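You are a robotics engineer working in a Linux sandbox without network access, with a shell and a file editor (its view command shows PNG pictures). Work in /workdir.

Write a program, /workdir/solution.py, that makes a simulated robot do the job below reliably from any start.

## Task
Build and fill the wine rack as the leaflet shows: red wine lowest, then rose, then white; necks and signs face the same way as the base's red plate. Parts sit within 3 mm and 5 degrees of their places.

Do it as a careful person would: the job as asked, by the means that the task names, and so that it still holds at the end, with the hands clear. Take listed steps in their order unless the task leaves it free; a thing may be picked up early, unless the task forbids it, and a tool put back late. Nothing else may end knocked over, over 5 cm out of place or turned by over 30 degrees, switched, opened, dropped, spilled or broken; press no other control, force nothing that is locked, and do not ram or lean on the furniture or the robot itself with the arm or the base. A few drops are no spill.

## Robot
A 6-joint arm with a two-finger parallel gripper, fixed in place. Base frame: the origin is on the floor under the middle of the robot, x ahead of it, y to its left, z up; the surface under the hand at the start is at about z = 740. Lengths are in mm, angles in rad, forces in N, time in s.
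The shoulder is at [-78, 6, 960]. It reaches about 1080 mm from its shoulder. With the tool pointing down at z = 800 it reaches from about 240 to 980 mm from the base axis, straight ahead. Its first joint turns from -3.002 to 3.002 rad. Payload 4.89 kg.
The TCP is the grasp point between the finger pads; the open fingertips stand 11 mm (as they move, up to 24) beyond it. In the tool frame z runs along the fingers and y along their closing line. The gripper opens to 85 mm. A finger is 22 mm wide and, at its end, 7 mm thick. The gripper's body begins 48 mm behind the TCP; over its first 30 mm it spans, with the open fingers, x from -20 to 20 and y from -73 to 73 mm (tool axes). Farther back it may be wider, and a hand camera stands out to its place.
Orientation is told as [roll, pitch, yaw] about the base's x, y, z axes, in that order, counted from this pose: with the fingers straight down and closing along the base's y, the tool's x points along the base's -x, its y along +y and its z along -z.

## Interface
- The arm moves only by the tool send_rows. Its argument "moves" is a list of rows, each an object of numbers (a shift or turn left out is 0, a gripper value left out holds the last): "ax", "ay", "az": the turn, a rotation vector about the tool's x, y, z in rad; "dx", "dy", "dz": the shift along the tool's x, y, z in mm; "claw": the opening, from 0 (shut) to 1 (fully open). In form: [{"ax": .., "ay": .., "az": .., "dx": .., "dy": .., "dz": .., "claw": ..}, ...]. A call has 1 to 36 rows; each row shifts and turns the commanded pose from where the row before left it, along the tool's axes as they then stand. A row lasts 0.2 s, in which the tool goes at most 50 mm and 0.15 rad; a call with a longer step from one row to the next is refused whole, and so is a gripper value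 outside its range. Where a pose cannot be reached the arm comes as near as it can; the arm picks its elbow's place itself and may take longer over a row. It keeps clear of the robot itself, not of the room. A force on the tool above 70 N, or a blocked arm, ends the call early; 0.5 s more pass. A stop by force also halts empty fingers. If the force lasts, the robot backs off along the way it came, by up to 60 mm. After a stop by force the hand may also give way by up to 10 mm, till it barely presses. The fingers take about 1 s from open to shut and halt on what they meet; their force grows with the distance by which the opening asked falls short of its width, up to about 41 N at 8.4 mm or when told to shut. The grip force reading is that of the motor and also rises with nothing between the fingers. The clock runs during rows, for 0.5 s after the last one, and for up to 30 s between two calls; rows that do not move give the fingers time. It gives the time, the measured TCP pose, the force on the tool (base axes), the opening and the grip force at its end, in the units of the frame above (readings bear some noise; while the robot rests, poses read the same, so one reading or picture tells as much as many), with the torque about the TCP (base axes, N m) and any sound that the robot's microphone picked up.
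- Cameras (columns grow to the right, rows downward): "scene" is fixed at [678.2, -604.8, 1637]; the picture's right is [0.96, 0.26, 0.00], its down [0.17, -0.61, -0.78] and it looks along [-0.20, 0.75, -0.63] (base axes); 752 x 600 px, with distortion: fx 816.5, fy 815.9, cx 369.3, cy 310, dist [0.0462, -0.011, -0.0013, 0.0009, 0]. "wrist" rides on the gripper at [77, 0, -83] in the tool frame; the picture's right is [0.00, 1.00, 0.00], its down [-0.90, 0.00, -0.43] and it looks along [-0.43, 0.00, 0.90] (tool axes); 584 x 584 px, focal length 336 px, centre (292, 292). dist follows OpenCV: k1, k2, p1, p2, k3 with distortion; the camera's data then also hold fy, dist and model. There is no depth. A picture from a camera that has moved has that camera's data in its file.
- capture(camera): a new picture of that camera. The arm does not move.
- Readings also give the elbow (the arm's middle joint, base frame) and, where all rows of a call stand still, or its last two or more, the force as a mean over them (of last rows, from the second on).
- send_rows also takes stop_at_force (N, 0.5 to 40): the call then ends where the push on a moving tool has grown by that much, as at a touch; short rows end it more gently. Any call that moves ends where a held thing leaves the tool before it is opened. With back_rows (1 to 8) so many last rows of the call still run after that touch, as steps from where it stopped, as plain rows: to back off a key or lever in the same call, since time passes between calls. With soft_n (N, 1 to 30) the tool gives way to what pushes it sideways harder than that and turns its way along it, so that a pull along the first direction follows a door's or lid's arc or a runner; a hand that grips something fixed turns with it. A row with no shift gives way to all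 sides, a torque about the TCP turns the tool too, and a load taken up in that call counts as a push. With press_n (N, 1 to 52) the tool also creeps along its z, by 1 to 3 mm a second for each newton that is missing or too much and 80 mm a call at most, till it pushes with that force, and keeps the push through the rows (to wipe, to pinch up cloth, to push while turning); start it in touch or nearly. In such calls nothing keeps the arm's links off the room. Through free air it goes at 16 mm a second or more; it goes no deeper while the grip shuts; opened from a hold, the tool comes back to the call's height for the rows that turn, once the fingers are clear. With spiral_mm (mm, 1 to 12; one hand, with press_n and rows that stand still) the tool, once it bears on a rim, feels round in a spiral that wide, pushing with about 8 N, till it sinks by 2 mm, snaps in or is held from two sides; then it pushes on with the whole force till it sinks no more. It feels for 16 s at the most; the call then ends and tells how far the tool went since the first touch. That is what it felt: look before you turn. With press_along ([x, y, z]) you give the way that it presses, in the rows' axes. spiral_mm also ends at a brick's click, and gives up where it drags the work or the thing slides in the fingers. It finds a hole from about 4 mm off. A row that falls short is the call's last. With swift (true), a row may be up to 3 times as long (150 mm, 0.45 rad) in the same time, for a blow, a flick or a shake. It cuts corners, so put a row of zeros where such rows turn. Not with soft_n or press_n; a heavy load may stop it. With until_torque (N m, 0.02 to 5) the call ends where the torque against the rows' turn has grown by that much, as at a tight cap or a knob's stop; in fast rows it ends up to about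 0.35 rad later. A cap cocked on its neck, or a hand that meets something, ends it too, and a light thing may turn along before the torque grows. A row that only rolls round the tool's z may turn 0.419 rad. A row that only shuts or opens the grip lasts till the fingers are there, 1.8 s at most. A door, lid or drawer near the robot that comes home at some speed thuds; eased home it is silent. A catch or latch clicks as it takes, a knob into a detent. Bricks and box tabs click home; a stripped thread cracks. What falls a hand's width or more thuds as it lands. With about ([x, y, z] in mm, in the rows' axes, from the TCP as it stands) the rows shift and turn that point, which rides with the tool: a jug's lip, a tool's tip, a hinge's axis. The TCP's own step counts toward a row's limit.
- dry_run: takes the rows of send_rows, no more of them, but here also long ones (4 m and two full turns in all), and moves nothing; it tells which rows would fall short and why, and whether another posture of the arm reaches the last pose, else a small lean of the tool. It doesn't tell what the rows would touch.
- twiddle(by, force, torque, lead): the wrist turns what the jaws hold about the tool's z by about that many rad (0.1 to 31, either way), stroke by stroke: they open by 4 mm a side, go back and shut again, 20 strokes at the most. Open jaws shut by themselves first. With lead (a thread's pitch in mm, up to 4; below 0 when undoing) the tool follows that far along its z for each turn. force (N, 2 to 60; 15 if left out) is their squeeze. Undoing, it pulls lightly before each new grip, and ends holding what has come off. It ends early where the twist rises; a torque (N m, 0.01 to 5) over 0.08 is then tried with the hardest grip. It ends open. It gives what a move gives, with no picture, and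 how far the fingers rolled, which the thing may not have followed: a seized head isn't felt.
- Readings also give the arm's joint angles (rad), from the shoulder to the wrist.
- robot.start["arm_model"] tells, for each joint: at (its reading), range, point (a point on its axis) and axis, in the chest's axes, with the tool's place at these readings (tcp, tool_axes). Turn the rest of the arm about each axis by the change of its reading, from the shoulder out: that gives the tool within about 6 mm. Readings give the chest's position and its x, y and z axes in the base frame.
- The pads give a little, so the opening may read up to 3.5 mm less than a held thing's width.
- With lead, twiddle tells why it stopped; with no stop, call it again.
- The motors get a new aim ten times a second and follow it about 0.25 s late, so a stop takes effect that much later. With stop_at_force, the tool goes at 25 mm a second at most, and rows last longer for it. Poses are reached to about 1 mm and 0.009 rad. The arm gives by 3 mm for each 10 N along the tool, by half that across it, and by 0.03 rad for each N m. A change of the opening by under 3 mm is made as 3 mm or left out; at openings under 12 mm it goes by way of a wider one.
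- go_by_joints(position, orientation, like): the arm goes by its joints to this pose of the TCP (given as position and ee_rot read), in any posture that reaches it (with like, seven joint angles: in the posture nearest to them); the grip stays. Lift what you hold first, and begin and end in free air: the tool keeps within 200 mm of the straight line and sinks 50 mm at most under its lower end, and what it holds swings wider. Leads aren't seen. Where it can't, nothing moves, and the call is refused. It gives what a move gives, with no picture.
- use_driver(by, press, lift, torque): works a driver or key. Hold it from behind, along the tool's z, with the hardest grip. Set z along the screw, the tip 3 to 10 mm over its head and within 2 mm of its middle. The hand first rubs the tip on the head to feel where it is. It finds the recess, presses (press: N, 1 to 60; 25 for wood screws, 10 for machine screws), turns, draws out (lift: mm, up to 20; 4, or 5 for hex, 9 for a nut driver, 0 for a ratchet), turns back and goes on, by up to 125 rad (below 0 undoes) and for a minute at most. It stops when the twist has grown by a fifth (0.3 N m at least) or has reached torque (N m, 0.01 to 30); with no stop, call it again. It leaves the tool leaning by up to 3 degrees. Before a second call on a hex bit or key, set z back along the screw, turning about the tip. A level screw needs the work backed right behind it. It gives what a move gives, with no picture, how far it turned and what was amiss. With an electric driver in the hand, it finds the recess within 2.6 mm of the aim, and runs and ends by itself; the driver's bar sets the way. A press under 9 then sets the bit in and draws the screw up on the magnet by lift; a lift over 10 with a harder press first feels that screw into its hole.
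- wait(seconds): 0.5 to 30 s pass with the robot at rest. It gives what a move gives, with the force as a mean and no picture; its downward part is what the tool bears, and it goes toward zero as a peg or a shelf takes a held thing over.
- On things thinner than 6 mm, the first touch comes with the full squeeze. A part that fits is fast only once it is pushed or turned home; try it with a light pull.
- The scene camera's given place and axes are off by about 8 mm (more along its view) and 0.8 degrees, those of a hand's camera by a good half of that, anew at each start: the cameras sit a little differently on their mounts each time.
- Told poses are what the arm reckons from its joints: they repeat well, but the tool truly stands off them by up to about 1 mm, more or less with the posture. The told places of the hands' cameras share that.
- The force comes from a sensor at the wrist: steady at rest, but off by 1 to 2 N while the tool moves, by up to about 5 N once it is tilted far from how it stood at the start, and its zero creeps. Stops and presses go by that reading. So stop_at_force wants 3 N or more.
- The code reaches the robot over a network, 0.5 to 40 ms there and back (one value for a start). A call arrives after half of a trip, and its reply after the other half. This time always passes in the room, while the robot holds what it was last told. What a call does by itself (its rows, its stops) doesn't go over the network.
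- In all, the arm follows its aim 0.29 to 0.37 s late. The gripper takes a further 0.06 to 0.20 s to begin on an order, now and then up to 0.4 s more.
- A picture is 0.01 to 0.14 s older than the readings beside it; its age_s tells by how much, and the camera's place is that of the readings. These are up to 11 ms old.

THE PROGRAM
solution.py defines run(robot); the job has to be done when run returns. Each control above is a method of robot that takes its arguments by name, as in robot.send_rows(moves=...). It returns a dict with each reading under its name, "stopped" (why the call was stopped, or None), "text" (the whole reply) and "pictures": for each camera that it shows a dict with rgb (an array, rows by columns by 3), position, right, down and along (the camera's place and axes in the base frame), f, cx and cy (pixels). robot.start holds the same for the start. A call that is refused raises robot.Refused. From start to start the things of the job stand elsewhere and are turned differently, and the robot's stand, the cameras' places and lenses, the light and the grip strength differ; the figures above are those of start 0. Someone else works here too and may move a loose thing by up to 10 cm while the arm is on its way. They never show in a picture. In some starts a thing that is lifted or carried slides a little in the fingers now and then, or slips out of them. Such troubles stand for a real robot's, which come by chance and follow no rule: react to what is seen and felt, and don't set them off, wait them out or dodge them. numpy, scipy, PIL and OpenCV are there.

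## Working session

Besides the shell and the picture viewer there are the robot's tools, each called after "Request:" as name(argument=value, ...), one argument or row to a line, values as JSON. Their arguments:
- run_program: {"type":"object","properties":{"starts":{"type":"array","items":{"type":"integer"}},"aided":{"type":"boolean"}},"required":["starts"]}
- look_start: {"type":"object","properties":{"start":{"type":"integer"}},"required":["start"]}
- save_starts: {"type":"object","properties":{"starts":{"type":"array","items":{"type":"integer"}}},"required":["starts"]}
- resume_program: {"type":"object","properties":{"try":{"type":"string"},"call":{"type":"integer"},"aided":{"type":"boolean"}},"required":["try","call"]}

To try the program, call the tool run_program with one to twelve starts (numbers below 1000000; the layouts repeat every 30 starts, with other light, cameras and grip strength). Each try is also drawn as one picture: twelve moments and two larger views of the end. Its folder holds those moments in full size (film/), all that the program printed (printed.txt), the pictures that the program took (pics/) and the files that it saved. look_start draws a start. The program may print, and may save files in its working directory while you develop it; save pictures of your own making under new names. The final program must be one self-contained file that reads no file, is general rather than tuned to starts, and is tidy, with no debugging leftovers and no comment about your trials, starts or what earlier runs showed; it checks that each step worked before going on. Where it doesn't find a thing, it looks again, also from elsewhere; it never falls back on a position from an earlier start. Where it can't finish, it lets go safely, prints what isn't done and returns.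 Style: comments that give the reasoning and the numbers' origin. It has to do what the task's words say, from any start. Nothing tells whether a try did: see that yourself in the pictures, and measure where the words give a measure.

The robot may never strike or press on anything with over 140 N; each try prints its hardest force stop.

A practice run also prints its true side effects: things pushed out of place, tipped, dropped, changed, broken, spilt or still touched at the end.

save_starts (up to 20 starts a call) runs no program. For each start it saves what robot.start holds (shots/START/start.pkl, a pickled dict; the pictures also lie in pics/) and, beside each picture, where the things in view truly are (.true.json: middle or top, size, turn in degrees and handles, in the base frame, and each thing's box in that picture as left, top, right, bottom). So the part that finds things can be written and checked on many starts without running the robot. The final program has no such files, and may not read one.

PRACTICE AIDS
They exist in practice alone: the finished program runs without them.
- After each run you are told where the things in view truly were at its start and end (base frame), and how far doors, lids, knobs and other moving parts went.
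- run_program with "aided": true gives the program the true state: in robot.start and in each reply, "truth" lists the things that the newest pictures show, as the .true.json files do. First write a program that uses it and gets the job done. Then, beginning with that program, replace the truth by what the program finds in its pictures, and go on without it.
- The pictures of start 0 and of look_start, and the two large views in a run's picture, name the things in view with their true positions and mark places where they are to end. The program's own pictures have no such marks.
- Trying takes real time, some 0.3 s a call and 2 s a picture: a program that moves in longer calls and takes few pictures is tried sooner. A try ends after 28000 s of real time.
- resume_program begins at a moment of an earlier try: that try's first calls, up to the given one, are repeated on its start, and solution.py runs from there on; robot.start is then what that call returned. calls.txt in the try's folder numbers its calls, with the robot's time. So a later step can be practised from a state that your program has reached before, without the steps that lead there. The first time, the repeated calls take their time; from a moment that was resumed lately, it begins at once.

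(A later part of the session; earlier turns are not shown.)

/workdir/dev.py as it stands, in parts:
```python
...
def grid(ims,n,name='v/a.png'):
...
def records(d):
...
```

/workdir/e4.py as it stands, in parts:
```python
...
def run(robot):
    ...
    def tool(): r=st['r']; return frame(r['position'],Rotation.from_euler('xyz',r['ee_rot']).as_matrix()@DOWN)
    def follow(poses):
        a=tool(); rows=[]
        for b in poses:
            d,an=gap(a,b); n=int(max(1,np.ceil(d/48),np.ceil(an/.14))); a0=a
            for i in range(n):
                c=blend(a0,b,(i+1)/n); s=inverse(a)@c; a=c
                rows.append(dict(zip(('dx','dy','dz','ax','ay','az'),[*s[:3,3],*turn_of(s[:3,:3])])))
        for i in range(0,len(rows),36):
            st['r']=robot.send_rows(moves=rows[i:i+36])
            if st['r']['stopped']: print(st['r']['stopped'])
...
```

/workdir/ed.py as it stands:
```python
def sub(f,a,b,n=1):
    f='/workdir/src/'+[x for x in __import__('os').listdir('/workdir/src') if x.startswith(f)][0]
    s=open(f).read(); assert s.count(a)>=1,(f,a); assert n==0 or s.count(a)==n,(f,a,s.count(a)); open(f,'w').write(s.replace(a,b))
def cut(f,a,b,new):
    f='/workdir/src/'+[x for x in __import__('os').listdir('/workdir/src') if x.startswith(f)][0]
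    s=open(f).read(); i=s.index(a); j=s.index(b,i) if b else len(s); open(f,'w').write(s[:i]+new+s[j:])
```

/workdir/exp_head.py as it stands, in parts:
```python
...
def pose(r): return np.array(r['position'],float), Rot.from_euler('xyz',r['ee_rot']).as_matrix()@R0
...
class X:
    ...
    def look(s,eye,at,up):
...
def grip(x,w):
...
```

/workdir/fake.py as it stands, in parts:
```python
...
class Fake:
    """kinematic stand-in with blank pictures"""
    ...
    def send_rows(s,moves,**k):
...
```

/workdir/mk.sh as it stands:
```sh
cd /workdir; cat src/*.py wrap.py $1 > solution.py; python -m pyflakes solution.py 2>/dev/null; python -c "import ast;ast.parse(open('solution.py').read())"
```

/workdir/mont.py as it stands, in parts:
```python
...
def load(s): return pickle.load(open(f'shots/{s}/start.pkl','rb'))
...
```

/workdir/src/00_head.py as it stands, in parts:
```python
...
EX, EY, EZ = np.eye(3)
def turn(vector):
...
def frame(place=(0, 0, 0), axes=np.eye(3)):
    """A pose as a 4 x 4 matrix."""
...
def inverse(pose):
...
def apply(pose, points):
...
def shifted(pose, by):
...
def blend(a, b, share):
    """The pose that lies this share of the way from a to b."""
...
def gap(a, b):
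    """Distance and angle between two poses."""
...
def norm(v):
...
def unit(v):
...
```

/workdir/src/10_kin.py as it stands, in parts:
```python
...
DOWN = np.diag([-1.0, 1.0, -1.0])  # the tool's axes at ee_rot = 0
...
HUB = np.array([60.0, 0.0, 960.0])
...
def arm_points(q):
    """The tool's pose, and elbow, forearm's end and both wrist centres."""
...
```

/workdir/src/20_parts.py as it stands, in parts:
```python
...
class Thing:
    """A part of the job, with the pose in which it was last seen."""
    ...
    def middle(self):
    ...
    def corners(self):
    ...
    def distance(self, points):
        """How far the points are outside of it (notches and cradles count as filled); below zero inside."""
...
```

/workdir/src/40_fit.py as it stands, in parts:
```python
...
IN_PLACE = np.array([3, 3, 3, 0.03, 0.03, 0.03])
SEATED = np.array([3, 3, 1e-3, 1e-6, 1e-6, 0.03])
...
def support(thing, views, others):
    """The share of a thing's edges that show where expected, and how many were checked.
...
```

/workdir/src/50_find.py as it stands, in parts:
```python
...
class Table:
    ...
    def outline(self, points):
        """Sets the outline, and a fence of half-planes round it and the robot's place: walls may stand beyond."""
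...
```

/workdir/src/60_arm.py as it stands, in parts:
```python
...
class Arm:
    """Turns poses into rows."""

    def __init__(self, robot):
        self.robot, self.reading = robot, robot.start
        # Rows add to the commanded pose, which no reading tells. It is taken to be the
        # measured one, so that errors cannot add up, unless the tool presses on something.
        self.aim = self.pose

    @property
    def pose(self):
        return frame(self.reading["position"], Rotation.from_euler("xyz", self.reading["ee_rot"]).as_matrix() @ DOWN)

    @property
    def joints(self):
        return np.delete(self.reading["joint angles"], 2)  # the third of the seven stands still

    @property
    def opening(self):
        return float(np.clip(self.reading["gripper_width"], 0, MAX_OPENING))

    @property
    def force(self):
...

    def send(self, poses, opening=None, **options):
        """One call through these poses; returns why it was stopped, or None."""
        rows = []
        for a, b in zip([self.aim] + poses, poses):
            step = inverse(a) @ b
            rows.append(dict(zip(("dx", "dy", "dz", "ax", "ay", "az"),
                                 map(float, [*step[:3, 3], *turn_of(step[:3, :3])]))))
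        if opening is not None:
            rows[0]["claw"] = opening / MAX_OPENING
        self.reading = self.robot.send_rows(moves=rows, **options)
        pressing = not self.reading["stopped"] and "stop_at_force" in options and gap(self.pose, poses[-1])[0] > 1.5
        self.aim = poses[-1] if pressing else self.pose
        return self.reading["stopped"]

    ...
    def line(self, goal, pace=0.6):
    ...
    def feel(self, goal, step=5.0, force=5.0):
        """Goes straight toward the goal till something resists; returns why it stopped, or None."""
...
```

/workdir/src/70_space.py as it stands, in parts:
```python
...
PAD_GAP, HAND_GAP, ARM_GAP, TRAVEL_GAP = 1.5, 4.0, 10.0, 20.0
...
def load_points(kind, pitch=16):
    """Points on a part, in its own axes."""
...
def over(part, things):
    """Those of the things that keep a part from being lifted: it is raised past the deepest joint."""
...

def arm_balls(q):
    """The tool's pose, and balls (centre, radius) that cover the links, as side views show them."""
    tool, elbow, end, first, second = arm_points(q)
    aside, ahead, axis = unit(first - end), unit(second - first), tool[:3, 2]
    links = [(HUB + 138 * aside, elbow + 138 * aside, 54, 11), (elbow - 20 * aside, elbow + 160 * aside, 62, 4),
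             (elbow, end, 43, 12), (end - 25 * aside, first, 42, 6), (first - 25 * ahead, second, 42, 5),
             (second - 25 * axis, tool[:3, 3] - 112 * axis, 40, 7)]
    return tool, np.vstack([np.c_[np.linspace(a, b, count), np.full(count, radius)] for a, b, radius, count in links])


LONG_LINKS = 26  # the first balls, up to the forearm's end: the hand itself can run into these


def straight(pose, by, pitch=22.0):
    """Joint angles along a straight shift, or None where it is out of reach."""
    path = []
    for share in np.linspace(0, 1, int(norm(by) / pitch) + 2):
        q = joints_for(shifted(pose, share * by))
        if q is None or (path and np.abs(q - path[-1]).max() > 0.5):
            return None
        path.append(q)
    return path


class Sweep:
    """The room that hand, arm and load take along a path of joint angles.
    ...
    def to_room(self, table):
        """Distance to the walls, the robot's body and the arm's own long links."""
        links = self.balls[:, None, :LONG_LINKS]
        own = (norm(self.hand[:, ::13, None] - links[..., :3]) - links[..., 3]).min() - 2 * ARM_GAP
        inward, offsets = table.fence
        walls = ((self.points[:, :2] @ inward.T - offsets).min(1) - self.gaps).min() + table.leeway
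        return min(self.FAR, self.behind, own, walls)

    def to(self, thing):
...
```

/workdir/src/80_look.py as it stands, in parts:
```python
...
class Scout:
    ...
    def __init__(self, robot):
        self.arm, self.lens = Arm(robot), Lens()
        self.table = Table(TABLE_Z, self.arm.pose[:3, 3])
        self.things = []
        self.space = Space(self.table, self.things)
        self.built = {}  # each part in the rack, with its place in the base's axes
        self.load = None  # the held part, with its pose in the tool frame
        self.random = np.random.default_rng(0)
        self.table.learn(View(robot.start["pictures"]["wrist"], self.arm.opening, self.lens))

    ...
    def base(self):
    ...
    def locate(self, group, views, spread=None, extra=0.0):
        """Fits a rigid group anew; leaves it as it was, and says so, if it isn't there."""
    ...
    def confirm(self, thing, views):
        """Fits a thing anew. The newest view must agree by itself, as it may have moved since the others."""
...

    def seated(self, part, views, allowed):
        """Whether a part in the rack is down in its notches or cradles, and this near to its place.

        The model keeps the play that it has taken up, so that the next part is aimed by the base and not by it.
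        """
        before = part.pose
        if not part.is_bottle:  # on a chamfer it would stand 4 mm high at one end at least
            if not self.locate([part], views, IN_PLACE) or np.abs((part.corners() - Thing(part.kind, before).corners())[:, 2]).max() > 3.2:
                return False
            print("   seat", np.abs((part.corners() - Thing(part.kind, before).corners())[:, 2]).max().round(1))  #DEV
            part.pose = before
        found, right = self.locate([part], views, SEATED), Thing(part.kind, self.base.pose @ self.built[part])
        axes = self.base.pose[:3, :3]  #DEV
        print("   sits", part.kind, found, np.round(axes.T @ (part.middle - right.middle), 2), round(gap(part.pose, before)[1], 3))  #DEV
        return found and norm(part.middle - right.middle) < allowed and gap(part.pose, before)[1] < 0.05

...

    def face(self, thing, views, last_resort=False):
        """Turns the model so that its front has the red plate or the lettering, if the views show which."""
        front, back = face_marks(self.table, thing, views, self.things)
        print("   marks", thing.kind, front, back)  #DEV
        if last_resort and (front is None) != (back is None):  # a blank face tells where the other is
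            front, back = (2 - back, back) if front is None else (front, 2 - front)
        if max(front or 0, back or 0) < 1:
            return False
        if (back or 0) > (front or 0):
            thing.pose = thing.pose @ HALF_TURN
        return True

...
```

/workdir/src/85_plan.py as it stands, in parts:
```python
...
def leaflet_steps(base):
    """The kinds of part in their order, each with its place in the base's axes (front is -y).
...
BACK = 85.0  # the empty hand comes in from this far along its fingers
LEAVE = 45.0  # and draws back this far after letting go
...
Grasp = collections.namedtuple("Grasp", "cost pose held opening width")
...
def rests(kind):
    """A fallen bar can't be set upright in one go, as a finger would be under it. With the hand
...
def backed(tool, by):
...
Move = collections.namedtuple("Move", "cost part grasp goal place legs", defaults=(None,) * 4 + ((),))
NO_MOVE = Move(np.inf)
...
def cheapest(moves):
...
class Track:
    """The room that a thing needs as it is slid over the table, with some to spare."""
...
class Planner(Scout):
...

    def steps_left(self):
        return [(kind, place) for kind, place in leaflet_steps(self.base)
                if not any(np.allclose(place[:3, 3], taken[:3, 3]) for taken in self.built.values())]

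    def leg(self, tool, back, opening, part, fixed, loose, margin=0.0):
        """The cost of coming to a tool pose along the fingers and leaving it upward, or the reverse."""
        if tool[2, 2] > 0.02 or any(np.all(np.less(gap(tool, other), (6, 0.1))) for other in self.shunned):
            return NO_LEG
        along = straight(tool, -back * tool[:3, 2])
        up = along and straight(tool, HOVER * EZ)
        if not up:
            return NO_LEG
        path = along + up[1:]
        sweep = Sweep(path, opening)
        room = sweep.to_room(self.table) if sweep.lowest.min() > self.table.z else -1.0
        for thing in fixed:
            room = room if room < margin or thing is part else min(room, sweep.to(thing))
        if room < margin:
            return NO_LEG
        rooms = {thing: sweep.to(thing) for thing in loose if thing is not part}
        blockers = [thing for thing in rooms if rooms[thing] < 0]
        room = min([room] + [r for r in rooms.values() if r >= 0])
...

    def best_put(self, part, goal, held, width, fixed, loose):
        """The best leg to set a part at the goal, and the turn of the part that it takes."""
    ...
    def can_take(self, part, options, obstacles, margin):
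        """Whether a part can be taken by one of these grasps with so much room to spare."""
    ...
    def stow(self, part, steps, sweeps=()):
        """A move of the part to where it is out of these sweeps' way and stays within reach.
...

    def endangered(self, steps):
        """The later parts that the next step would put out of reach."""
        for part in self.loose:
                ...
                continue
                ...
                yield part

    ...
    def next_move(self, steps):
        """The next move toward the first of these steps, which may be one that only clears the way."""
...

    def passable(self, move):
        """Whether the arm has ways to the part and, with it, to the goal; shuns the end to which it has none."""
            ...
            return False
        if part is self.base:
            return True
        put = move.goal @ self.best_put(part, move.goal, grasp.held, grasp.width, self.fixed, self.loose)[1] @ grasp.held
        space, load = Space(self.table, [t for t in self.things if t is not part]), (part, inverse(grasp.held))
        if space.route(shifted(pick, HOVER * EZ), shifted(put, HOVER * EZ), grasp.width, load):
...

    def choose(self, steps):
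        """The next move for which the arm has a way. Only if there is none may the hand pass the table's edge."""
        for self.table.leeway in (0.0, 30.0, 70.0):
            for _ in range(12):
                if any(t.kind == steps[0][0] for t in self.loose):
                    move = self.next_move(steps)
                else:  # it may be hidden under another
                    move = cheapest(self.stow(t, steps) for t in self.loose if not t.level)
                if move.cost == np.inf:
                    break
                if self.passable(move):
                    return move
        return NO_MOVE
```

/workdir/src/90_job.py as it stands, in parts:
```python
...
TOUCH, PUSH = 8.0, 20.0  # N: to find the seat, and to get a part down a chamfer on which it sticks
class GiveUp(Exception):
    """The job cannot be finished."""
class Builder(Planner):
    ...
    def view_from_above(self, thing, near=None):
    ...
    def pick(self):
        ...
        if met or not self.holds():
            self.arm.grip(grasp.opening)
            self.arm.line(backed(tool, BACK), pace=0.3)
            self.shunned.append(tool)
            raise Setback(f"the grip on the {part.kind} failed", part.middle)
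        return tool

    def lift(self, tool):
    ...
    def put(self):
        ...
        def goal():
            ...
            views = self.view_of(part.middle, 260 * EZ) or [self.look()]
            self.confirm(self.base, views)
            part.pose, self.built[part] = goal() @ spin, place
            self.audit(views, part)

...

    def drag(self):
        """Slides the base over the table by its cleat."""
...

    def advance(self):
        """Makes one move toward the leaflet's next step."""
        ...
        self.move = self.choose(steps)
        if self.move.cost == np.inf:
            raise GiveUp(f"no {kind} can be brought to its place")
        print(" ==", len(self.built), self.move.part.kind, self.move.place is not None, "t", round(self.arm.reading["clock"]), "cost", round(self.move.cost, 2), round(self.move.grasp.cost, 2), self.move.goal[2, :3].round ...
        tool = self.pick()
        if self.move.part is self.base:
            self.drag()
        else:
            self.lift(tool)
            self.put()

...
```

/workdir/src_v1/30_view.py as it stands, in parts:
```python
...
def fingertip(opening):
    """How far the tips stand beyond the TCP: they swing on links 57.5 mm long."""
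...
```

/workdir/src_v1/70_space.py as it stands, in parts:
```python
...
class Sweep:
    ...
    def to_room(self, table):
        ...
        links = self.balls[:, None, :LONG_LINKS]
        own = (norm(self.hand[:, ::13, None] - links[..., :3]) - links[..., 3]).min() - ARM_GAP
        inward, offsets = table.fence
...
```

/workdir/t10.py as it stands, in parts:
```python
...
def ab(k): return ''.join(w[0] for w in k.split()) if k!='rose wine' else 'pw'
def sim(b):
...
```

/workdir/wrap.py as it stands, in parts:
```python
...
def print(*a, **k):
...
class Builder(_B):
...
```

```bash
cd /workdir && cat > q4.py <<'E'
from dev import *
import os
rows=[]
for d in sorted(glob.glob('runs/01[1-9]*')+glob.glob('runs/022*')):
    if not os.path.exists(d+'/rec.pkl'): continue
    R=records(d)
    for n,r in R.items():
        if r['name']!='send_rows' or not r['state'] or not r['state']['things']: continue
        rd=r['reading']; st=r['state']; q=np.delete(rd['joint angles'],2)
        tool,balls=arm_balls(q)
        things=[Thing(k,P) for k,P,b,f in st['things']]
        D=np.array([t.distance(balls[:,:3])-balls[:,3] for t in things]+[balls[:,2]-balls[:,3]-740])
        rows.append((d,n,'leant' in rd['text'],D.min(0),[(things+[None])[k] and things[k].kind for k in D.argmin(0)]))
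pickle.dump(rows,open('S.pkl','wb'))
D=np.array([r[3] for r in rows if not r[2]]); ok=[r for r in rows if not r[2]]
for j in range(D.shape[1]):
    o=np.argsort(D[:,j]); seen=[];
    for k in o[:200]:
        key=(ok[k][0],ok[k][4][j])
        if key not in [s[0] for s in seen]: seen.append((key,round(D[k,j])))
        if len(seen)==4: break
    print(j,[(s[1],s[0][1]) for s in seen])
E
python q4.py
```

```text
0 [(166, None), (166, None)]
1 [(171, None), (174, None), (174, None), (175, None)]
2 [(177, 'dark rail'), (177, None), (181, None), (182, None)]
3 [(149, 'dark rail'), (174, 'oak rail'), (182, None), (183, 'oak rail')]
4 [(126, 'dark rail'), (155, 'oak rail'), (157, 'oak rail'), (163, 'red wine')]
5 [(108, 'dark rail'), (137, 'oak rail'), (143, 'oak rail'), (149, 'red wine')]
6 [(101, 'dark rail'), (124, 'oak rail'), (139, 'oak rail'), (144, 'red wine')]
7 [(104, 'dark rail'), (122, 'oak rail'), (145, 'oak rail'), (148, 'red wine')]
8 [(118, 'dark rail'), (129, 'oak rail'), (159, 'oak rail'), (160, 'red wine')]
9 [(140, 'dark rail'), (146, 'oak rail'), (149, 'black sign'), (155, 'rose wine')]
10 [(144, 'black sign'), (145, 'oak rail'), (152, 'rose wine'), (162, 'dark rail')]
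11 [(90, 'black sign'), (99, 'black sign'), (106, 'black sign'), (115, 'black sign')]
12 [(112, 'black sign'), (126, 'black sign'), (134, 'black sign'), (149, 'black sign')]
13 [(132, 'black sign'), (153, 'dark rail'), (153, 'black sign'), (155, 'oak rail')]
14 [(129, 'oak rail'), (132, 'rose wine'), (141, 'black sign'), (154, 'dark rail')]
15 [(114, 'black sign'), (133, 'black sign'), (134, 'black sign'), (137, 'black sign')]
16 [(84, 'black sign'), (110, 'black sign'), (110, 'black sign'), (117, 'black sign')]
17 [(58, 'black sign'), (87, 'black sign'), (92, 'black sign'), (96, 'side board')]
18 [(40, 'black sign'), (66, 'side board'), (70, 'black sign'), (71, 'white wine')]
19 [(34, 'black sign'), (38, 'side board'), (48, 'white wine'), (56, 'black sign')]
20 [(18, 'side board'), (33, 'black sign'), (33, 'white wine'), (48, 'black sign')]
21 [(16, 'side board'), (25, 'dark rail'), (34, 'side board'), (35, 'black sign')]
22 [(16, 'dark rail'), (21, 'side board'), (23, 'white wine'), (31, 'side board')]
23 [(12, 'dark rail'), (18, 'white wine'), (21, 'dark rail'), (24, 'side board')]
24 [(22, 'dark rail'), (25, 'oak rail'), (28, 'side board'), (30, 'white wine')]
25 [(22, 'oak rail'), (23, 'side board'), (26, 'side board'), (27, 'oak rail')]
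26 [(15, 'side board'), (20, 'oak rail'), (24, 'rose wine'), (25, 'side board')]
27 [(12, 'rose wine'), (16, 'side board'), (16, 'side board'), (17, 'rose wine')]
28 [(17, 'side board'), (21, 'oak rail'), (29, 'rose wine'), (29, 'side board')]
29 [(20, 'oak rail'), (30, 'side board'), (33, 'rose wine'), (34, 'side board')]
30 [(20, 'rose wine'), (20, 'oak rail'), (32, 'side board'), (32, 'side board')]
31 [(18, 'rose wine'), (19, 'oak rail'), (32, 'side board'), (33, 'red wine')]
32 [(26, 'oak rail'), (27, 'rose wine'), (33, 'side board'), (34, 'red wine')]
33 [(16, 'side board'), (20, 'side board'), (20, 'oak rail'), (24, 'red wine')]
34 [(27, 'oak rail'), (27, 'rose wine'), (37, 'dark rail'), (37, 'red wine')]
35 [(31, 'rose wine'), (31, 'rose wine'), (34, 'white wine'), (36, 'rose wine')]
36 [(16, 'rose wine'), (34, 'side board'), (37, 'rose wine'), (41, 'white wine')]
37 [(14, 'rose wine'), (20, 'side board'), (31, 'red wine'), (39, 'rose wine')]
38 [(23, 'side board'), (24, 'rose wine'), (41, 'white wine'), (44, 'rose wine')]
39 [(16, 'rose wine'), (23, 'side board'), (33, 'red wine'), (40, 'rose wine')]
40 [(16, 'side board'), (19, 'rose wine'), (23, 'rose wine'), (28, 'red wine')]
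41 [(14, 'rose wine'), (16, 'rose wine'), (16, 'side board'), (18, 'white wine')]
42 [(14, 'white wine'), (15, 'rose wine'), (16, 'side board'), (22, 'rose wine')]
43 [(13, 'rose wine'), (14, 'white wine'), (24, 'side board'), (28, 'red wine')]
44 [(14, 'white wine'), (17, 'rose wine'), (19, 'rose wine'), (25, 'dark rail')]
```

```bash
cd /workdir && cat > q5.py <<'E'
from dev import *
rows=pickle.load(open('S.pkl','rb')); cache={}
pts={True:[],False:[]}
for d,n,lean,D,k in rows:
    if D[15:33].min()>32: continue
    if d not in cache: cache.clear(); cache[d]=records(d)
    r=cache[d][n]; rd=r['reading']; q=np.delete(rd['joint angles'],2)
    tool,elbow,end,first,second=arm_points(q)
    aside=unit(first-end); along=unit(end-elbow); up=np.cross(along,aside)
    F=frame(end,np.array([along,aside,up]).T)
    P=np.vstack([apply(inverse(F)@Pp,load_points(k,3)) for k,Pp,b,f in r['state']['things'] if k!='leaflet'])
    P=P[(np.abs(P[:,2])<85)&(P[:,0]<90)&(P[:,0]>-300)&(P[:,1]>-100)&(P[:,1]<190)]
    pts[lean].append(P)
A,B=np.vstack(pts[False]),np.vstack(pts[True])
def panel(sel,i,j,title):
    im=np.zeros((450,450,3),'u1')
    for P,c in ((B,(0,0,255)),(A,(0,255,0))):
        Q=P[sel(P)]
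        for p in Q: cv2.circle(im,(int(225+2.2*p[i]),int(225-2.2*p[j])),1,c,-1)
    for r in (40,50,60,70): cv2.circle(im,(225,225),int(2.2*r),(120,120,120),1)
    cv2.putText(im,title,(5,20),0,.6,(255,255,255),1); return im
ims=[panel(lambda P:(P[:,1]>a)&(P[:,1]<b),0,2,f'along-up aside {a}..{b}') for a,b in((-70,-35),(-35,45),(45,100))]
ims+=[panel(lambda P:(P[:,0]>a)&(P[:,0]<b),1,2,f'aside-up along {a}..{b}') for a,b in((-300,-150),(-150,-50),(-50,40))]
grid(ims,3)
E
python q5.py
```

```text
(no output)
```

View /workdir/v/a.png

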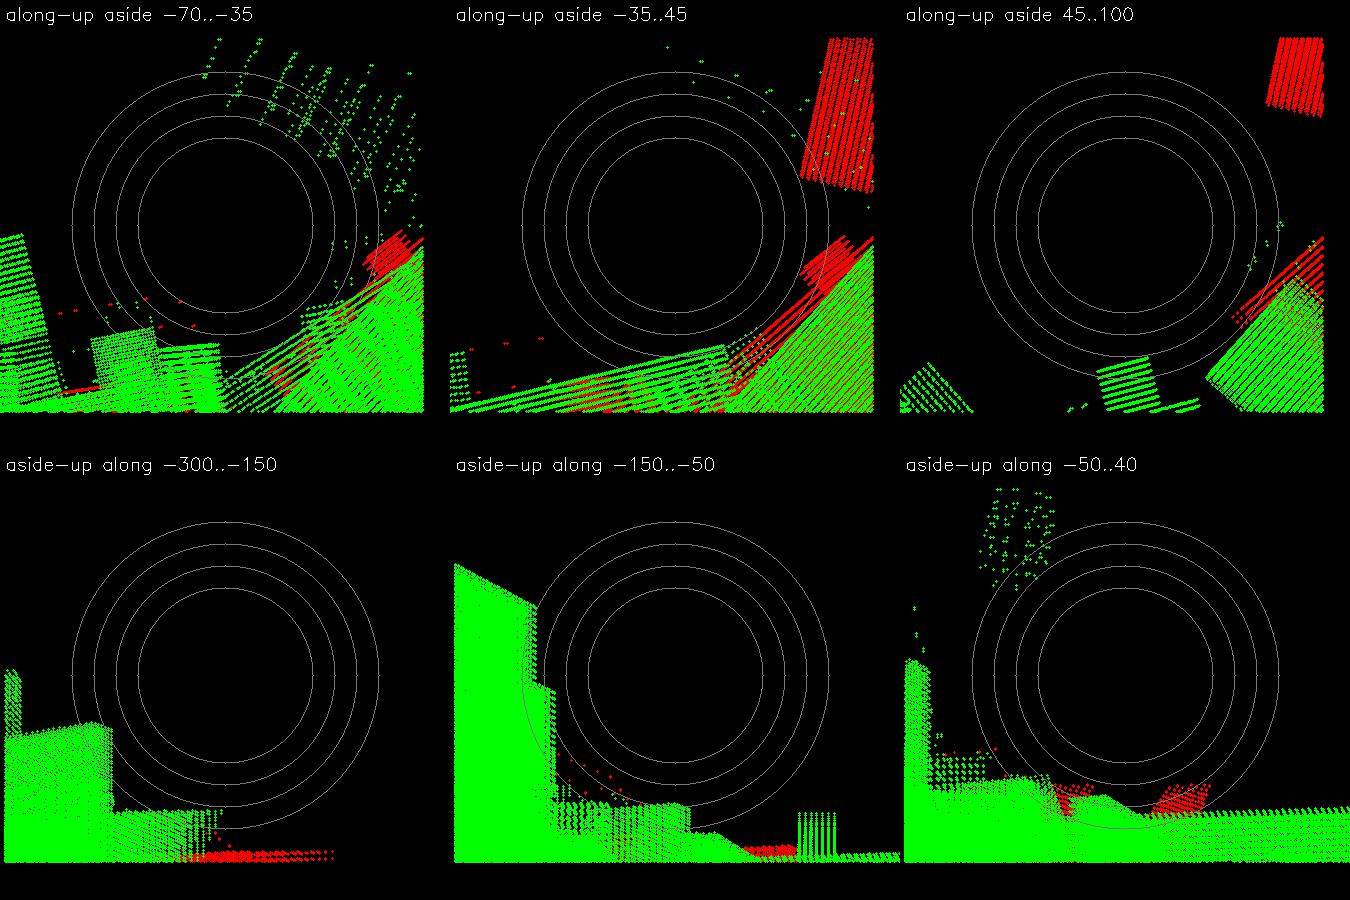

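```bash
cd /workdir && python q.py runs/018_start3 94 97 t 2>&1 | grep -E "send_rows|reach|command" | cut -c1-420; python q.py runs/022_start124 66 67 t | grep -vE "^(clock|position|ee_rot|chest|elbow|joint|ft_|grip|grasp)" | cut -c1-300; python q.py runs/022_start127 428 435 | cut -c1-220; python q.py runs/022_start136 313 318 | cut -c1-220; cat t10.py
```

```text
94 send_rows 18 [214.337  40.563  29.187   0.197  -1.185  -0.2  ] {} 0.8705882352941177 [ 763.6  336.2 1025.9] [-0.005 -1.05  -0.852] [ 0.6 -0.8 -1.2] 74.3 None [0.54 0.74 1.25 2.28 2.6  1.23]
out of reach, approached as far as the arm can: row 11 (row 11: the arm would meet the robot's body; short by 6.0 mm and 0.035 rad)
95 send_rows 12 [-67.802 -43.753  48.95   -0.191   1.154   0.201] {} None [ 801.6  211.4 1031.5] [ 0.234  0.119 -0.995] [-1.5  0.1 -1.4] 74.3 None [0.03 0.57 1.17 1.88 1.35 1.06]
97 send_rows 18 [215.217  41.207  29.303   0.184  -1.185  -0.203] {} 0.8705882352941177 [ 766.1  330.5 1022.9] [-0.003 -1.023 -0.848] [ 1.  -1.  -0.7] 74.3 None [0.52 0.73 1.26 2.29 2.56 1.21]
out of reach, approached as far as the arm can: row 11 (row 11: the arm would meet the robot's body; short by 10.0 mm and 0.052 rad)
66 send_rows 6 [-0.352 -0.045 10.547  0.002 -0.003 -0.001] {'stop_at_force': 20.0} None [380.2 553.4 808.4] [0.    0.038 2.49 ] [-3.2 -3.2 18.2] 16.0 None [ 0.85  0.59  1.72  2.31  1.61 -1.64]
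contact_force: [-3.2, -3.2, 18.2]
67 send_rows 2 [0. 0. 0. 0. 0. 0.] {} 0.3176470588235294 [380.1 553.4 808.2] [0.002 0.038 2.49 ] [-0.1  0.2  0.3] 27.2 None [ 0.85  0.59  1.72  2.31  1.61 -1.64]
contact_force: [-0.1, 0.2, 0.3]
mean force: [-0.24, 0.14, 0.5]
428 send_rows 16 [115.07   47.662 181.732   0.1    -0.158   0.986] {} 0.3411764705882353 [324.4 863.6 861.6] [ 0.002  0.    -0.958] [ 0.6 -0.6  0. ] 28.8 None [1.12 1.23 0.33 1.57 1.57 2.08]
429 capture
430 send_rows 4 [-0.684  0.649 25.601  0.002 -0.     0.003] {} None [325.1 863.8 835.9] [ 0.002  0.    -0.958] [ 0.6 -0.6  0. ] 28.8 None [1.12 1.24 0.39 1.63 1.57 2.08]
431 send_rows 12 [-0.446 -0.068 59.9    0.002 -0.     0.003] {'stop_at_force': 5.0} None [324.4 864.6 777. ] [-0.003  0.    -0.965] [ 0.5 -0.1 -1.2] 28.8 None [1.12 1.28 0.44 1.72 1.57 2.09]
432 send_rows 2 [0. 0. 0. 0. 0. 0.] {} 0.0 [324.5 864.2 777.3] [-0.002  0.    -0.964] [-0.2  0.7  1.9] 16.0 None [1.12 1.28 0.45 1.73 1.57 2.09]
433 send_rows 7 [  0.     -0.068 -34.      0.      0.      0.   ] {} None [325.9 864.2 809.5] [-0.003  0.002 -0.965] [ 1.1 -0.6 -1.4] 16.0 None [1.12 1.26 0.41 1.67 1.57 2.09]
434 send_rows 34 [-329.479 -430.601 -202.983   -0.      -0.002   -2.012] {} None [ 699.7  212.9 1012.4] [-0.002  0.005  1.045] [ 0.7  0.4 -1.2] 16.0 None [ 0.12  0.44  1.36  1.8   1.58 -0.92]
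435 capture
313 capture
314 send_rows 4 [-0.137 -0.178 24.373  0.014 -0.    -0.002] {} None [540.1 413.9 857.1] [-0.009 -1.084  0.834] [ 0.1 -0.2 -0.1] 74.0 None [ 0.33  0.74  2.24  4.01  1.14 -0.25]
315 send_rows 13 [-0.523  0.007 60.085 -0.002  0.002  0.004] {'stop_at_force': 5.0} None [575.6 452.6 829.4] [ 0.002 -1.08   0.827] [ 0.5  0.1 -0.8] 74.0 None [ 0.39  0.85  2.07  3.96  1.18 -0.22]
316 send_rows 2 [0. 0. 0. 0. 0. 0.] {} 0.0 [576.  452.5 829.3] [ 0.004 -1.079  0.824] [ 0.  -0.2  0. ] 51.1 None [ 0.38  0.85  2.07  3.96  1.18 -0.22]
317 send_rows 7 [-29.971   0.064 -16.055   0.      0.      0.   ] {} None [576.2 452.6 863.2] [ 0.004 -1.079  0.824] [ 0.6  0.3 -3.9] 51.1 None [ 0.39  0.76  2.09  3.89  1.18 -0.22]
318 send_rows 35 [-279.922  272.325 -122.508   -0.075    1.003   -1.618] {} None [ 323.7  549.  1004.5] [-0.354  0.466  2.185] [-0.4 -1.  -2.7] 51.1 None [ 1.12  0.31  1.7   2.14  2.14 -1.19]
from fake import *
def setup(s):
    st=pickle.load(open(f'shots/{s%30}/start.pkl','rb')); b=Planner(Fake(st))
    T,hull,off=pickle.load(open(f'lay/{s}.pkl','rb')); b.things+=[Thing(k,p) for k,p in T]; b.table.outline(hull)
    tb=[t for t in true_things(s) if t.kind=='base'][0]; b.base.pose=tb.pose
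    return b
def ab(k): return ''.join(w[0] for w in k.split()) if k!='rose wine' else 'pw'
def sim(b):
    t0=time.time(); out=[]; here=shifted(b.arm.pose,[0,0,1160-b.arm.pose[2,3]]); n=0; worst=0; gone=[]
    while True:
        b.arm.reading=dict(position=here[:3,3],ee_rot=Rotation.from_matrix(here[:3,:3]@DOWN).as_euler('xyz'),gripper_width=30)
        steps=b.steps_left()
        if not steps: break
        if not any(t.kind==steps[0][0] for t in b.loose): t=Thing(steps[0][0],b.base.pose@steps[0][1]); b.things.append(t); b.built[t]=steps[0][1]; out.append('-'); continue
        tag=''; t1=time.time()
        k=len(b.shunned); m=b.choose(steps); k=len(b.shunned)-k; tag=(f'!{k}' if k else '')+('L' if b.table.leeway else '')
        n+=1; worst=max(worst,time.time()-t1)
        if m.cost==np.inf or n>8:
            out.append(ab(steps[0][0])+'FAIL'+tag); part=[t for t in b.loose if t.kind==steps[0][0]][-1]; part.pose=b.base.pose@steps[0][1]; b.built[part]=steps[0][1]; n=0; continue
        part,g=m.part,m.grasp
        leg,sp=b.best_put(part,m.goal,g.held,g.width,b.fixed,b.loose)
        if part is b.base: sp=np.eye(4); tag+=f'({gap(part.pose,m.goal)[0]:.0f})'
        if g is None: part.pose=m.goal; part.level=True; out.append(f'[{ab(part.kind)}>{m.cost:.0f}]'); continue
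        here=backed(m.goal@sp@g.held,LEAVE); part.pose=m.goal@sp; part.level=True; part.faced=True; part.moves+=1
        if m.place is not None: b.built[part]=m.place; n=0; out.append(f'{ab(part.kind)}{m.cost:.0f}{tag}')
        else: out.append(f'[{ab(part.kind)}{"" if part.upright else "_" if part.is_bottle else "xyv"[np.abs(part.pose[2,:3]).argmax()]}{m.cost:.0f}{tag}]')
    return ' '.join(out)+f' {time.time()-t0:.0f}s/{worst:.0f}'
if __name__=='__main__':
  for s in map(int,sys.argv[1:]):
    b=setup(s); print(s,round(norm(b.base.middle[:2]-HUB[:2])),sim(b),flush=True)
```

```bash
cd /workdir && cp -r src src_v2 && cat > e.py <<'E'
from ed import *
# --- arm model
cut('70','def arm_balls(q):','def straight(','''def arm_balls(q):
    """The tool's pose, and balls (centre, radius) that cover the links.

    The sizes are from side views. The forearm takes more room than it shows: it touches
    things like a cylinder of 58 mm radius that goes on for as much beyond the wrist's axis.
    """
    tool, elbow, end, first, second = arm_points(q)
    aside, along, ahead, axis = unit(first - end), unit(end - elbow), unit(second - first), tool[:3, 2]
    links = [(HUB + 138 * aside, elbow + 138 * aside, 58, 11), (elbow - 20 * aside, elbow + 160 * aside, 64, 4),
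             (elbow + 7 * aside, end + 7 * aside, 59, 12), (end - 25 * aside, first, 45, 6),
             (first - 25 * ahead, second, 45, 5), (second - 25 * axis, tool[:3, 3] - 112 * axis, 41, 7)]
    rim = end + 7 * aside + 38 * along + 39 * CIRCLE @ np.array([aside, np.cross(along, aside)])
    return tool, np.vstack([np.c_[np.linspace(a, b, count), np.full(count, radius)] for a, b, radius, count in links]
                           + [np.c_[rim, np.full(len(rim), 24)]])


CIRCLE = np.array([(np.cos(angle), np.sin(angle)) for angle in np.radians(np.arange(0, 360, 45))])
LONG_LINKS = 26  # the first balls, up to the forearm's end: the hand itself can run into these


''')
sub('70',"- links[..., 3]).min() - 2 * ARM_GAP","- links[..., 3]).min() - ARM_GAP")
# --- aim and leaning
cut('60','        self.reading = self.robot.send_rows(moves=rows','    def follow(','''        leant = self.leans
        self.reading = self.robot.send_rows(moves=rows, **options)
        held_back = gap(self.pose, poses[-1])[0] > 2.5 and "out of reach" not in self.reading["text"]
        self.aim = poses[-1] if held_back and not self.reading["stopped"] else self.pose
        return "a link touched something" if self.leans and not leant else self.reading["stopped"]

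''')
sub('60','''    def send(self, poses''','''    @property
    def leans(self):
        """Whether a link touched something in the last call: the wrist's force sensor can't feel that."""
        return "leant on" in self.reading["text"]

    def send(self, poses''')
sub('60',"unless the tool presses on something.","unless something holds the tool back.")
# --- seat check and anchor
cut('80','    def seated(self','    def face(self','''    def steady(self, views):
        """Draws the rack halfway toward where its base has been seen so far.

        High up, the fit rests on the upper parts, whose small errors would add up from level to level.
        The base's own place repeats to 0.4 mm; the more of it shows, the more a picture counts for it.
        """
        fitted = self.base.pose
        if self.anchor is None or np.any(np.greater(gap(self.anchor, fitted), (2.5, 0.02))):  # it was moved
            self.anchor = fitted
        self.anchor = blend(self.anchor, fitted, min(support(self.base, views, self.things)[1] / 800, 0.5))
        print("   anchor", np.round(fitted[:3, :3].T @ (fitted - self.anchor)[:3, 3], 2), support(self.base, views, self.things)[1])  #DEV
        for thing in self.rack:
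            thing.pose = blend(fitted, self.anchor, 0.5) @ inverse(fitted) @ thing.pose

    def is_down(self, part, views):
        """Whether a bar is down in its notches: on a chamfer it would stand 4 mm high at one end at least."""
        expected = Thing(part.kind, part.pose)
        found = self.locate([part], views, IN_PLACE)
        rise, part.pose = np.abs((part.corners() - expected.corners())[:, 2]).max(), expected.pose
        print("   seat", rise.round(1))  #DEV
        return found and rise < 3.2

    def is_in_place(self, part, views, allowed):
        """Whether a part in the rack lies this near to its place.

        The model keeps the play that it has taken up, so that the next part is aimed by the base and not by it.
        """
        before, right = part.pose, Thing(part.kind, self.base.pose @ self.built[part])
        found = self.locate([part], views, SEATED)
        print("   sits", part.kind, found, np.round(self.base.pose[:3, :3].T @ (part.middle - right.middle), 2), round(gap(part.pose, before)[1], 3))  #DEV
        return found and norm(part.middle - right.middle) < allowed and gap(part.pose, before)[1] < 0.05

    def audit(self, views, newest=None):
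        """Measures the rack's topmost parts; one that sits badly counts as loose again.

        The task allows 3 mm, and the measurement is good to 0.6 mm. A new bottle, which nothing guides
        along itself, has to do better, as it can still shift. After each failure a little less is asked.
        """
        for part in reversed(list(self.built)):
            if over(part, list(self.built)) or support(part, views, self.everything)[1] < 40:
                continue
            allowed = min((1.4 if part is newest and part.is_bottle else 2.4) + 0.4 * part.misfits, 2.8)
            down = part is not newest or part.is_bottle or self.is_down(part, views)
            if not (down and self.is_in_place(part, views, allowed)):
                print(f"The {part.kind} does not sit well.")
                part.misfits += 1
                del self.built[part]

''')
sub('80',"        self.load = None  # the held","        self.anchor = None  # the base's pose, as a mean over many pictures\n        self.load = None  # the held")
sub('90',"""            self.confirm(self.base, views)
            part.pose, self.built""","""            self.confirm(self.base, views)
            self.steady(views)
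            part.pose, self.built""")
# --- shove
sub('85','''    def endangered(self''','''    def shoves(self, part):
        """Pushes with the shut fingers on a part's end, which free it from a neighbour too close for a grasp."""
        axis, others = 2 if part.is_bottle else 0, [t for t in self.things if t is not part]
        options = [grasp for rest in rests(part.kind) for grasp in rest.grasps]
        if abs(part.pose[2, axis]) > 0.3 or part.moves > 5 or self.can_take(part, options, others, 0):
            return
        firm = [t for t in others if t in self.fixed or t.is_bottle]  # loose bars may be nudged
        top, half = part.corners()[:, 2].max(), (part.high - part.low)[axis] / 2
        for far, sign in itertools.product((75, 115, 155), (1, -1)):
            way = sign * unit(part.pose[:3, axis] * [1, 1, 0])
            there, track = Thing(part.kind, shifted(part.pose, far * way)), Track(part, far * way, -2)
            if (min(map(self.table.inside, there.corners())) < 20 or any(track.to(t) < 0 for t in firm)
                    or not self.can_take(there, options, others, 3)):
                continue
            for aside, spin, tip in itertools.product((0, 4, -4), (0, np.pi), (part.middle[2] - 4, top - 12)):
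                x, y, _ = part.middle - (half + 16) * way + aside * np.cross(EZ, way)  # 5 mm short of touching
                start = frame((x, y, max(tip, self.table.z + 4) + fingertip(0)),
                              turn(EZ * (np.arctan2(way[1], way[0]) + spin)) @ DOWN)
                path, leg = straight(start, far * way), self.leg(start, BACK, 0, None, self.things, [])
                if path and leg.cost < np.inf and all(Sweep(path, 0).to(t) > 0 for t in firm):
                    nudged = sum(min(track.to(t), Sweep(path, 0).to(t)) < 0 for t in others)
                    grasp = Grasp(0, inverse(part.pose) @ start, None, 1, 0)
                    yield Move(leg.cost + far / 50 + abs(aside) / 4 + 4 * nudged, part, grasp, there.pose)

    def endangered(self''')
sub('85',"""        if part is self.base:
            return True
        put = move.goal @ self.best_put(part, move.goal, grasp.held, grasp.width, self.fixed, self.loose)[1] @ grasp.held
""","""        if self.slides(move):
            return True
        _, spin = self.best_put(part, move.goal, grasp.held, grasp.width, self.fixed, self.loose)
        put = move.goal @ spin @ grasp.held
""")
sub('85','''    def passable(self''','''    def slides(self, move):
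        return move.part is self.base or not move.grasp.width

    def passable(self''')
cut('85','    def choose(self',None,'''    def choose(self, steps):
        """The next move for which the arm has a way. Only if there is none may the hand pass the table's edge."""
        for leeway in (0.0, 30.0, 70.0):
            self.table.leeway = leeway
            for _ in range(12):
                if any(t.kind == steps[0][0] for t in self.loose):
                    move = self.next_move(steps)
                else:  # it may be hidden under another
                    move = cheapest(self.stow(t, steps) for t in self.loose if not t.level)
                if move.cost == np.inf:
                    move = cheapest(shove for t in self.loose for shove in self.shoves(t))
                if move.cost == np.inf:
                    break
                if self.passable(move):
                    return move
        return NO_MOVE

''')
cut('90','    def drag(self):','    def advance(','''    def slide(self):
        """Slides the base by its cleat, or a part before the shut fingers, over the table."""
        part, start = self.move.part, self.arm.pose
        self.arm.feel(shifted(start, self.move.goal[:3, 3] - part.pose[:3, 3]), 5.0, PUSH)
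        part.pose = shifted(part.pose, (self.arm.pose - start)[:3, 3] * [1, 1, 0])
        part.moves += 1
        self.arm.grip(self.move.grasp.opening)
        self.arm.line(backed(self.arm.pose, LEAVE), pace=0.3)
        self.confirm(part, self.view_from_above(part) or [self.look()])

''')
sub('90',"""        if self.move.cost == np.inf:
            raise GiveUp(f"no {kind} can be brought to its place")
""","""        if self.move.cost == np.inf:
            above = [part for part, place in self.built.items() if place[2, 3] >= steps[0][1][2, 3] - 30]
            if not above or above[-1].misfits > 2:
                raise GiveUp(f"no {kind} can be brought to its place")
            above[-1].misfits += 1
            del self.built[above[-1]]  # it may be in the way of a part that has to be set again
            return
""")
sub('90',"""        if self.move.part is self.base:
            self.drag()""","""        if self.slides(self.move):
            self.slide()""")
sub('90',"""            self.arm.grip(grasp.opening)
            self.arm.line(backed(tool, BACK), pace=0.3)
            self.shunned.append(tool)
""","""            self.shunned.append(tool)
            self.arm.grip(grasp.opening)
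            self.arm.line(backed(tool, BACK), pace=0.3)
""")
E
python e.py && sh mk.sh && cat fake.py && sed -i 's/gripper_width=30)/gripper_width=30,text="")/' t10.py && (python t10.py 30 31 34 40 42 43 46 > o1.txt 2>&1 & python t10.py 49 54 59 64 72 89 > o2.txt 2>&1; wait; cat o1.txt o2.txt)
```

```text
from dev import *
class Fake:
    """kinematic stand-in with blank pictures"""
    def __init__(s,st): s.start=st; s.P=frame(st['position'],Rotation.from_euler('xyz',st['ee_rot']).as_matrix()@DOWN); s.t=0; s.w=85.
    def send_rows(s,moves,**k):
        assert 1<=len(moves)<=36
        for m in moves:
            d=np.array([m[k] for k in('dx','dy','dz')]);a=np.array([m[k] for k in('ax','ay','az')])
            assert norm(d)<=50 and norm(a)<=.15,(d,a)
            s.P=s.P@frame(d,turn(a)); s.w=m.get('claw',s.w/85)*85
        s.t+=.2*len(moves)+.5
        return dict(position=s.P[:3,3],ee_rot=Rotation.from_matrix(s.P[:3,:3]@DOWN).as_euler('xyz'),gripper_width=s.w,stopped=None,clock=s.t,contact_force=[0,0,0])
if __name__=='__main__':
  for s in (0,4,12,29):
    st=pickle.load(open(f'shots/{s}/start.pkl','rb')); f=Fake(st); sc=Scout(f)
    lens,views=survey_views(f'runs/009_start{s+30}')
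    print(sc.table.hull is not None)
    for v in views: sc.table.learn(v)
    sc.look=lambda:(print(f.P[:3,3].round(),end=' '),views[0])[1]
    t0=time.time(); n=len(sc.survey()); print('\n',n,f.t,time.time()-t0)
30 597 or2 dr2 rw3 rw6 sb2 sb2 or2 dr4 pw4 pw4 sb3 sb4 or3 dr2 ww3 ww4 sb3 sb2 bs2 rs3 8s/1
31 524 or2 dr2 rw4 rw4 sb2 sb3 or2 dr2 pw3 pw4 sb3 sb2 [dr7] or12 dr2 ww3 ww4 sb3 sb2 bs2 rs2 10s/2
34 695 or3 dr2 [rw_14] [sb2!2] rw3 [rw_13!1] rw2 sb2 sb2 or2 dr3 pw9 pw8 sb2 sb2 [rs0] [dr8] [bs9] or2 dr2 ww9 [ww_12] ww3 sb3 sb2 bs2 rs2 77s/11
40 732 or2 dr2 rw3 rw6 sb2 sb3 or2 dr2 pw3 pw4 sb4 sb2 or2 [bs2] dr2 ww3 ww4!1 sb4 sb2 bs2 rs9 8s/1
42 725 or2 dr2 rw9 [rw_13] rw3 sb2 sb2 or7 dr2 pw9 [pw_13] pw2 sb3 sb4 or2 dr2 [bs3] ww9 - sb2 sb2 bs2 rs2 24s/2
43 662 or2 dr6 rw9 rw10 sb2 sb2 or2 dr3 pw9 pw8 sb2 sb2 or2 dr9 ww9 ww7 [rs3] sb2 sb2 bs2 rs2 31s/3
46 652 or2 dr2 rw4 rw4 sb2 sb2 or4 dr3 pw3 pw4 sb2 sb3 or2 dr2 ww3 ww4!1 sb5 [rs10] [bs13] sb2 bs2 rs2 59s/6
49 571 or2 dr2 rw10!1 rw10 sb2 sb2 or3 dr2 pw9 pw5 sb2 sb2 or4 dr2 ww9 ww6!1 sb2 sb2 bs2 rs3 11s/2
54 784 [b0(25)] or2 dr2 rw3 rw4!1 sb2 sb3 or2 dr2 pw9 [ww2] pw4 sb2 sb4 or2 dr2 ww3 - sb8 sb2 bs6 rs3 9s/2
59 884 [rs3] [b2(125)] or2 dr2 rw3 rw6!1 sb2 sb2 or2 dr3 pw3 pw4 sb2 sb2 or3 dr2 ww4 ww4 sb6 sb2 bs2 rs4 8s/1
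64 695 or3 dr2 [rw_13] rw7!1 [rw21] [rw_12] rw3 sb2 sb2 or2 dr3 pw9 pw8 sb2 sb2 [rs0] [bs9] [dr6] or2 dr2 ww9 [ww_12] ww3 sb3 sb2 bs2 rs2 65s/6
72 725 or2 dr2 rw9 [rw_13] rw3 sb2 sb2 or7 dr2 pw9 [pw_13] pw2 sb3 sb5 or2 dr2 ww9 [ww_12] ww2 sb2 sb2 bs19 rs2 15s/2
89 884 [rs2] [b2(125)] or2 dr2 rw3 rw6 sb2 sb2 or2 dr3 pw3 pw4 sb2 sb2 or3 dr2 ww4 ww4 sb6 sb2 bs2 rs2 8s/1
```

```bash
cd /workdir && cat > e.py <<'E'
from ed import *
sub('90',"""            above = [part for part, place in self.built.items() if place[2, 3] >= steps[0][1][2, 3] - 30]
            if not above or above[-1].misfits > 2:
                raise GiveUp(f"no {kind} can be brought to its place")
            above[-1].misfits += 1
            del self.built[above[-1]]  # it may be in the way of a part that has to be set again
            return
""","""            done = self.steps_done()
            later = [part for part in done[done.index(None):] if part]
            if not later:
                raise GiveUp(f"no {kind} can be brought to its place")
            del self.built[later[-1]]  # it may be in the way of a part that has to be set again
            return
""")
cut('85','    def steps_left(self):','    def leg(self','''    def steps_done(self):
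        """For each step of the leaflet, the part that sits at its place, or None."""
        return [next((part for part, taken in self.built.items() if np.allclose(place, taken)), None)
                for _, place in leaflet_steps(self.base)]

    def steps_left(self):
        return [step for step, part in zip(leaflet_steps(self.base), self.steps_done()) if not part]

''')
E
python e.py && cat > st.py <<'E'
from fake import *
import t10
def planner_at(d,n=None):
    R=records(d); n=n or max(R); st=R[n]['state']
    s=pickle.load(open('shots/0/start.pkl','rb')); b=Builder(Fake(s)); b.table.outline(st['hull']); b.table.tone=st['tone']
    for (k,P,bl,f),l in zip(st['things'],st['level']):
        t=Thing(k,P); t.faced=f; t.level=l; b.things.append(t)
        if bl is not None: b.built[t]=bl
    b.arm.reading=next(R[k]['reading'] for k in range(n,0,-1) if R[k]['name']!='capture')
    return b
if __name__=='__main__':
    b=planner_at(sys.argv[1],int(sys.argv[2]) if len(sys.argv)>2 else None)
    t0=time.time(); m=b.choose(b.steps_left()); print(time.time()-t0,m.cost,m.part and m.part.kind,m.grasp,m.goal)
    if m.cost<np.inf: print(m.part.pose)
    print(t10.sim(b))
E
python - <<'E'
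import re
s=open('/workdir/t10.py').read()
s=s.replace("        leg,sp=b.best_put(part,m.goal,g.held,g.width,b.fixed,b.loose)\n","        if not g.width: out.append(f'[{ab(part.kind)}>>{gap(part.pose,m.goal)[0]:.0f}]'); part.pose=m.goal; part.moves+=1; continue\n        leg,sp=b.best_put(part,m.goal,g.held,g.width,b.fixed,b.loose)\n")
open('/workdir/t10.py','w').write(s)
E
python st.py runs/022_start133; tail -5 runs/022_start133/calls.txt
```

```text
10.395479917526245 4.133333333174797 dark rail Grasp(cost=0, pose=array([[  -1.   ,    0.   ,    0.   , -134.   ],
       [  -0.   ,    1.   ,    0.   ,   -0.   ],
       [  -0.   ,    0.   ,   -1.   ,   56.236],
       [   0.   ,    0.   ,    0.   ,    1.   ]]), held=None, opening=1, width=0) [[ -0.687  -0.727  -0.    156.892]
 [  0.727  -0.687  -0.    793.013]
 [ -0.     -0.      1.    740.   ]
 [  0.      0.      0.      1.   ]]
[[ -0.687  -0.727  -0.    235.868]
 [  0.727  -0.687  -0.    709.42 ]
 [ -0.     -0.      1.    740.   ]
 [  0.      0.      0.      1.   ]]
[dr>>115] dr6 pw9 pw8 sb2 sb2 or2 dr2 ww9 ww7 [rs3] sb2 sb2 bs2 rs2 30s/10
183 396.7 s send_rows
184 398.7 s send_rows
185 401.5 s send_rows
186 401.5 s capture
187 421.5 s send_rows
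```

```bash
cd /workdir && sh mk.sh
```

```text
(no output)
```

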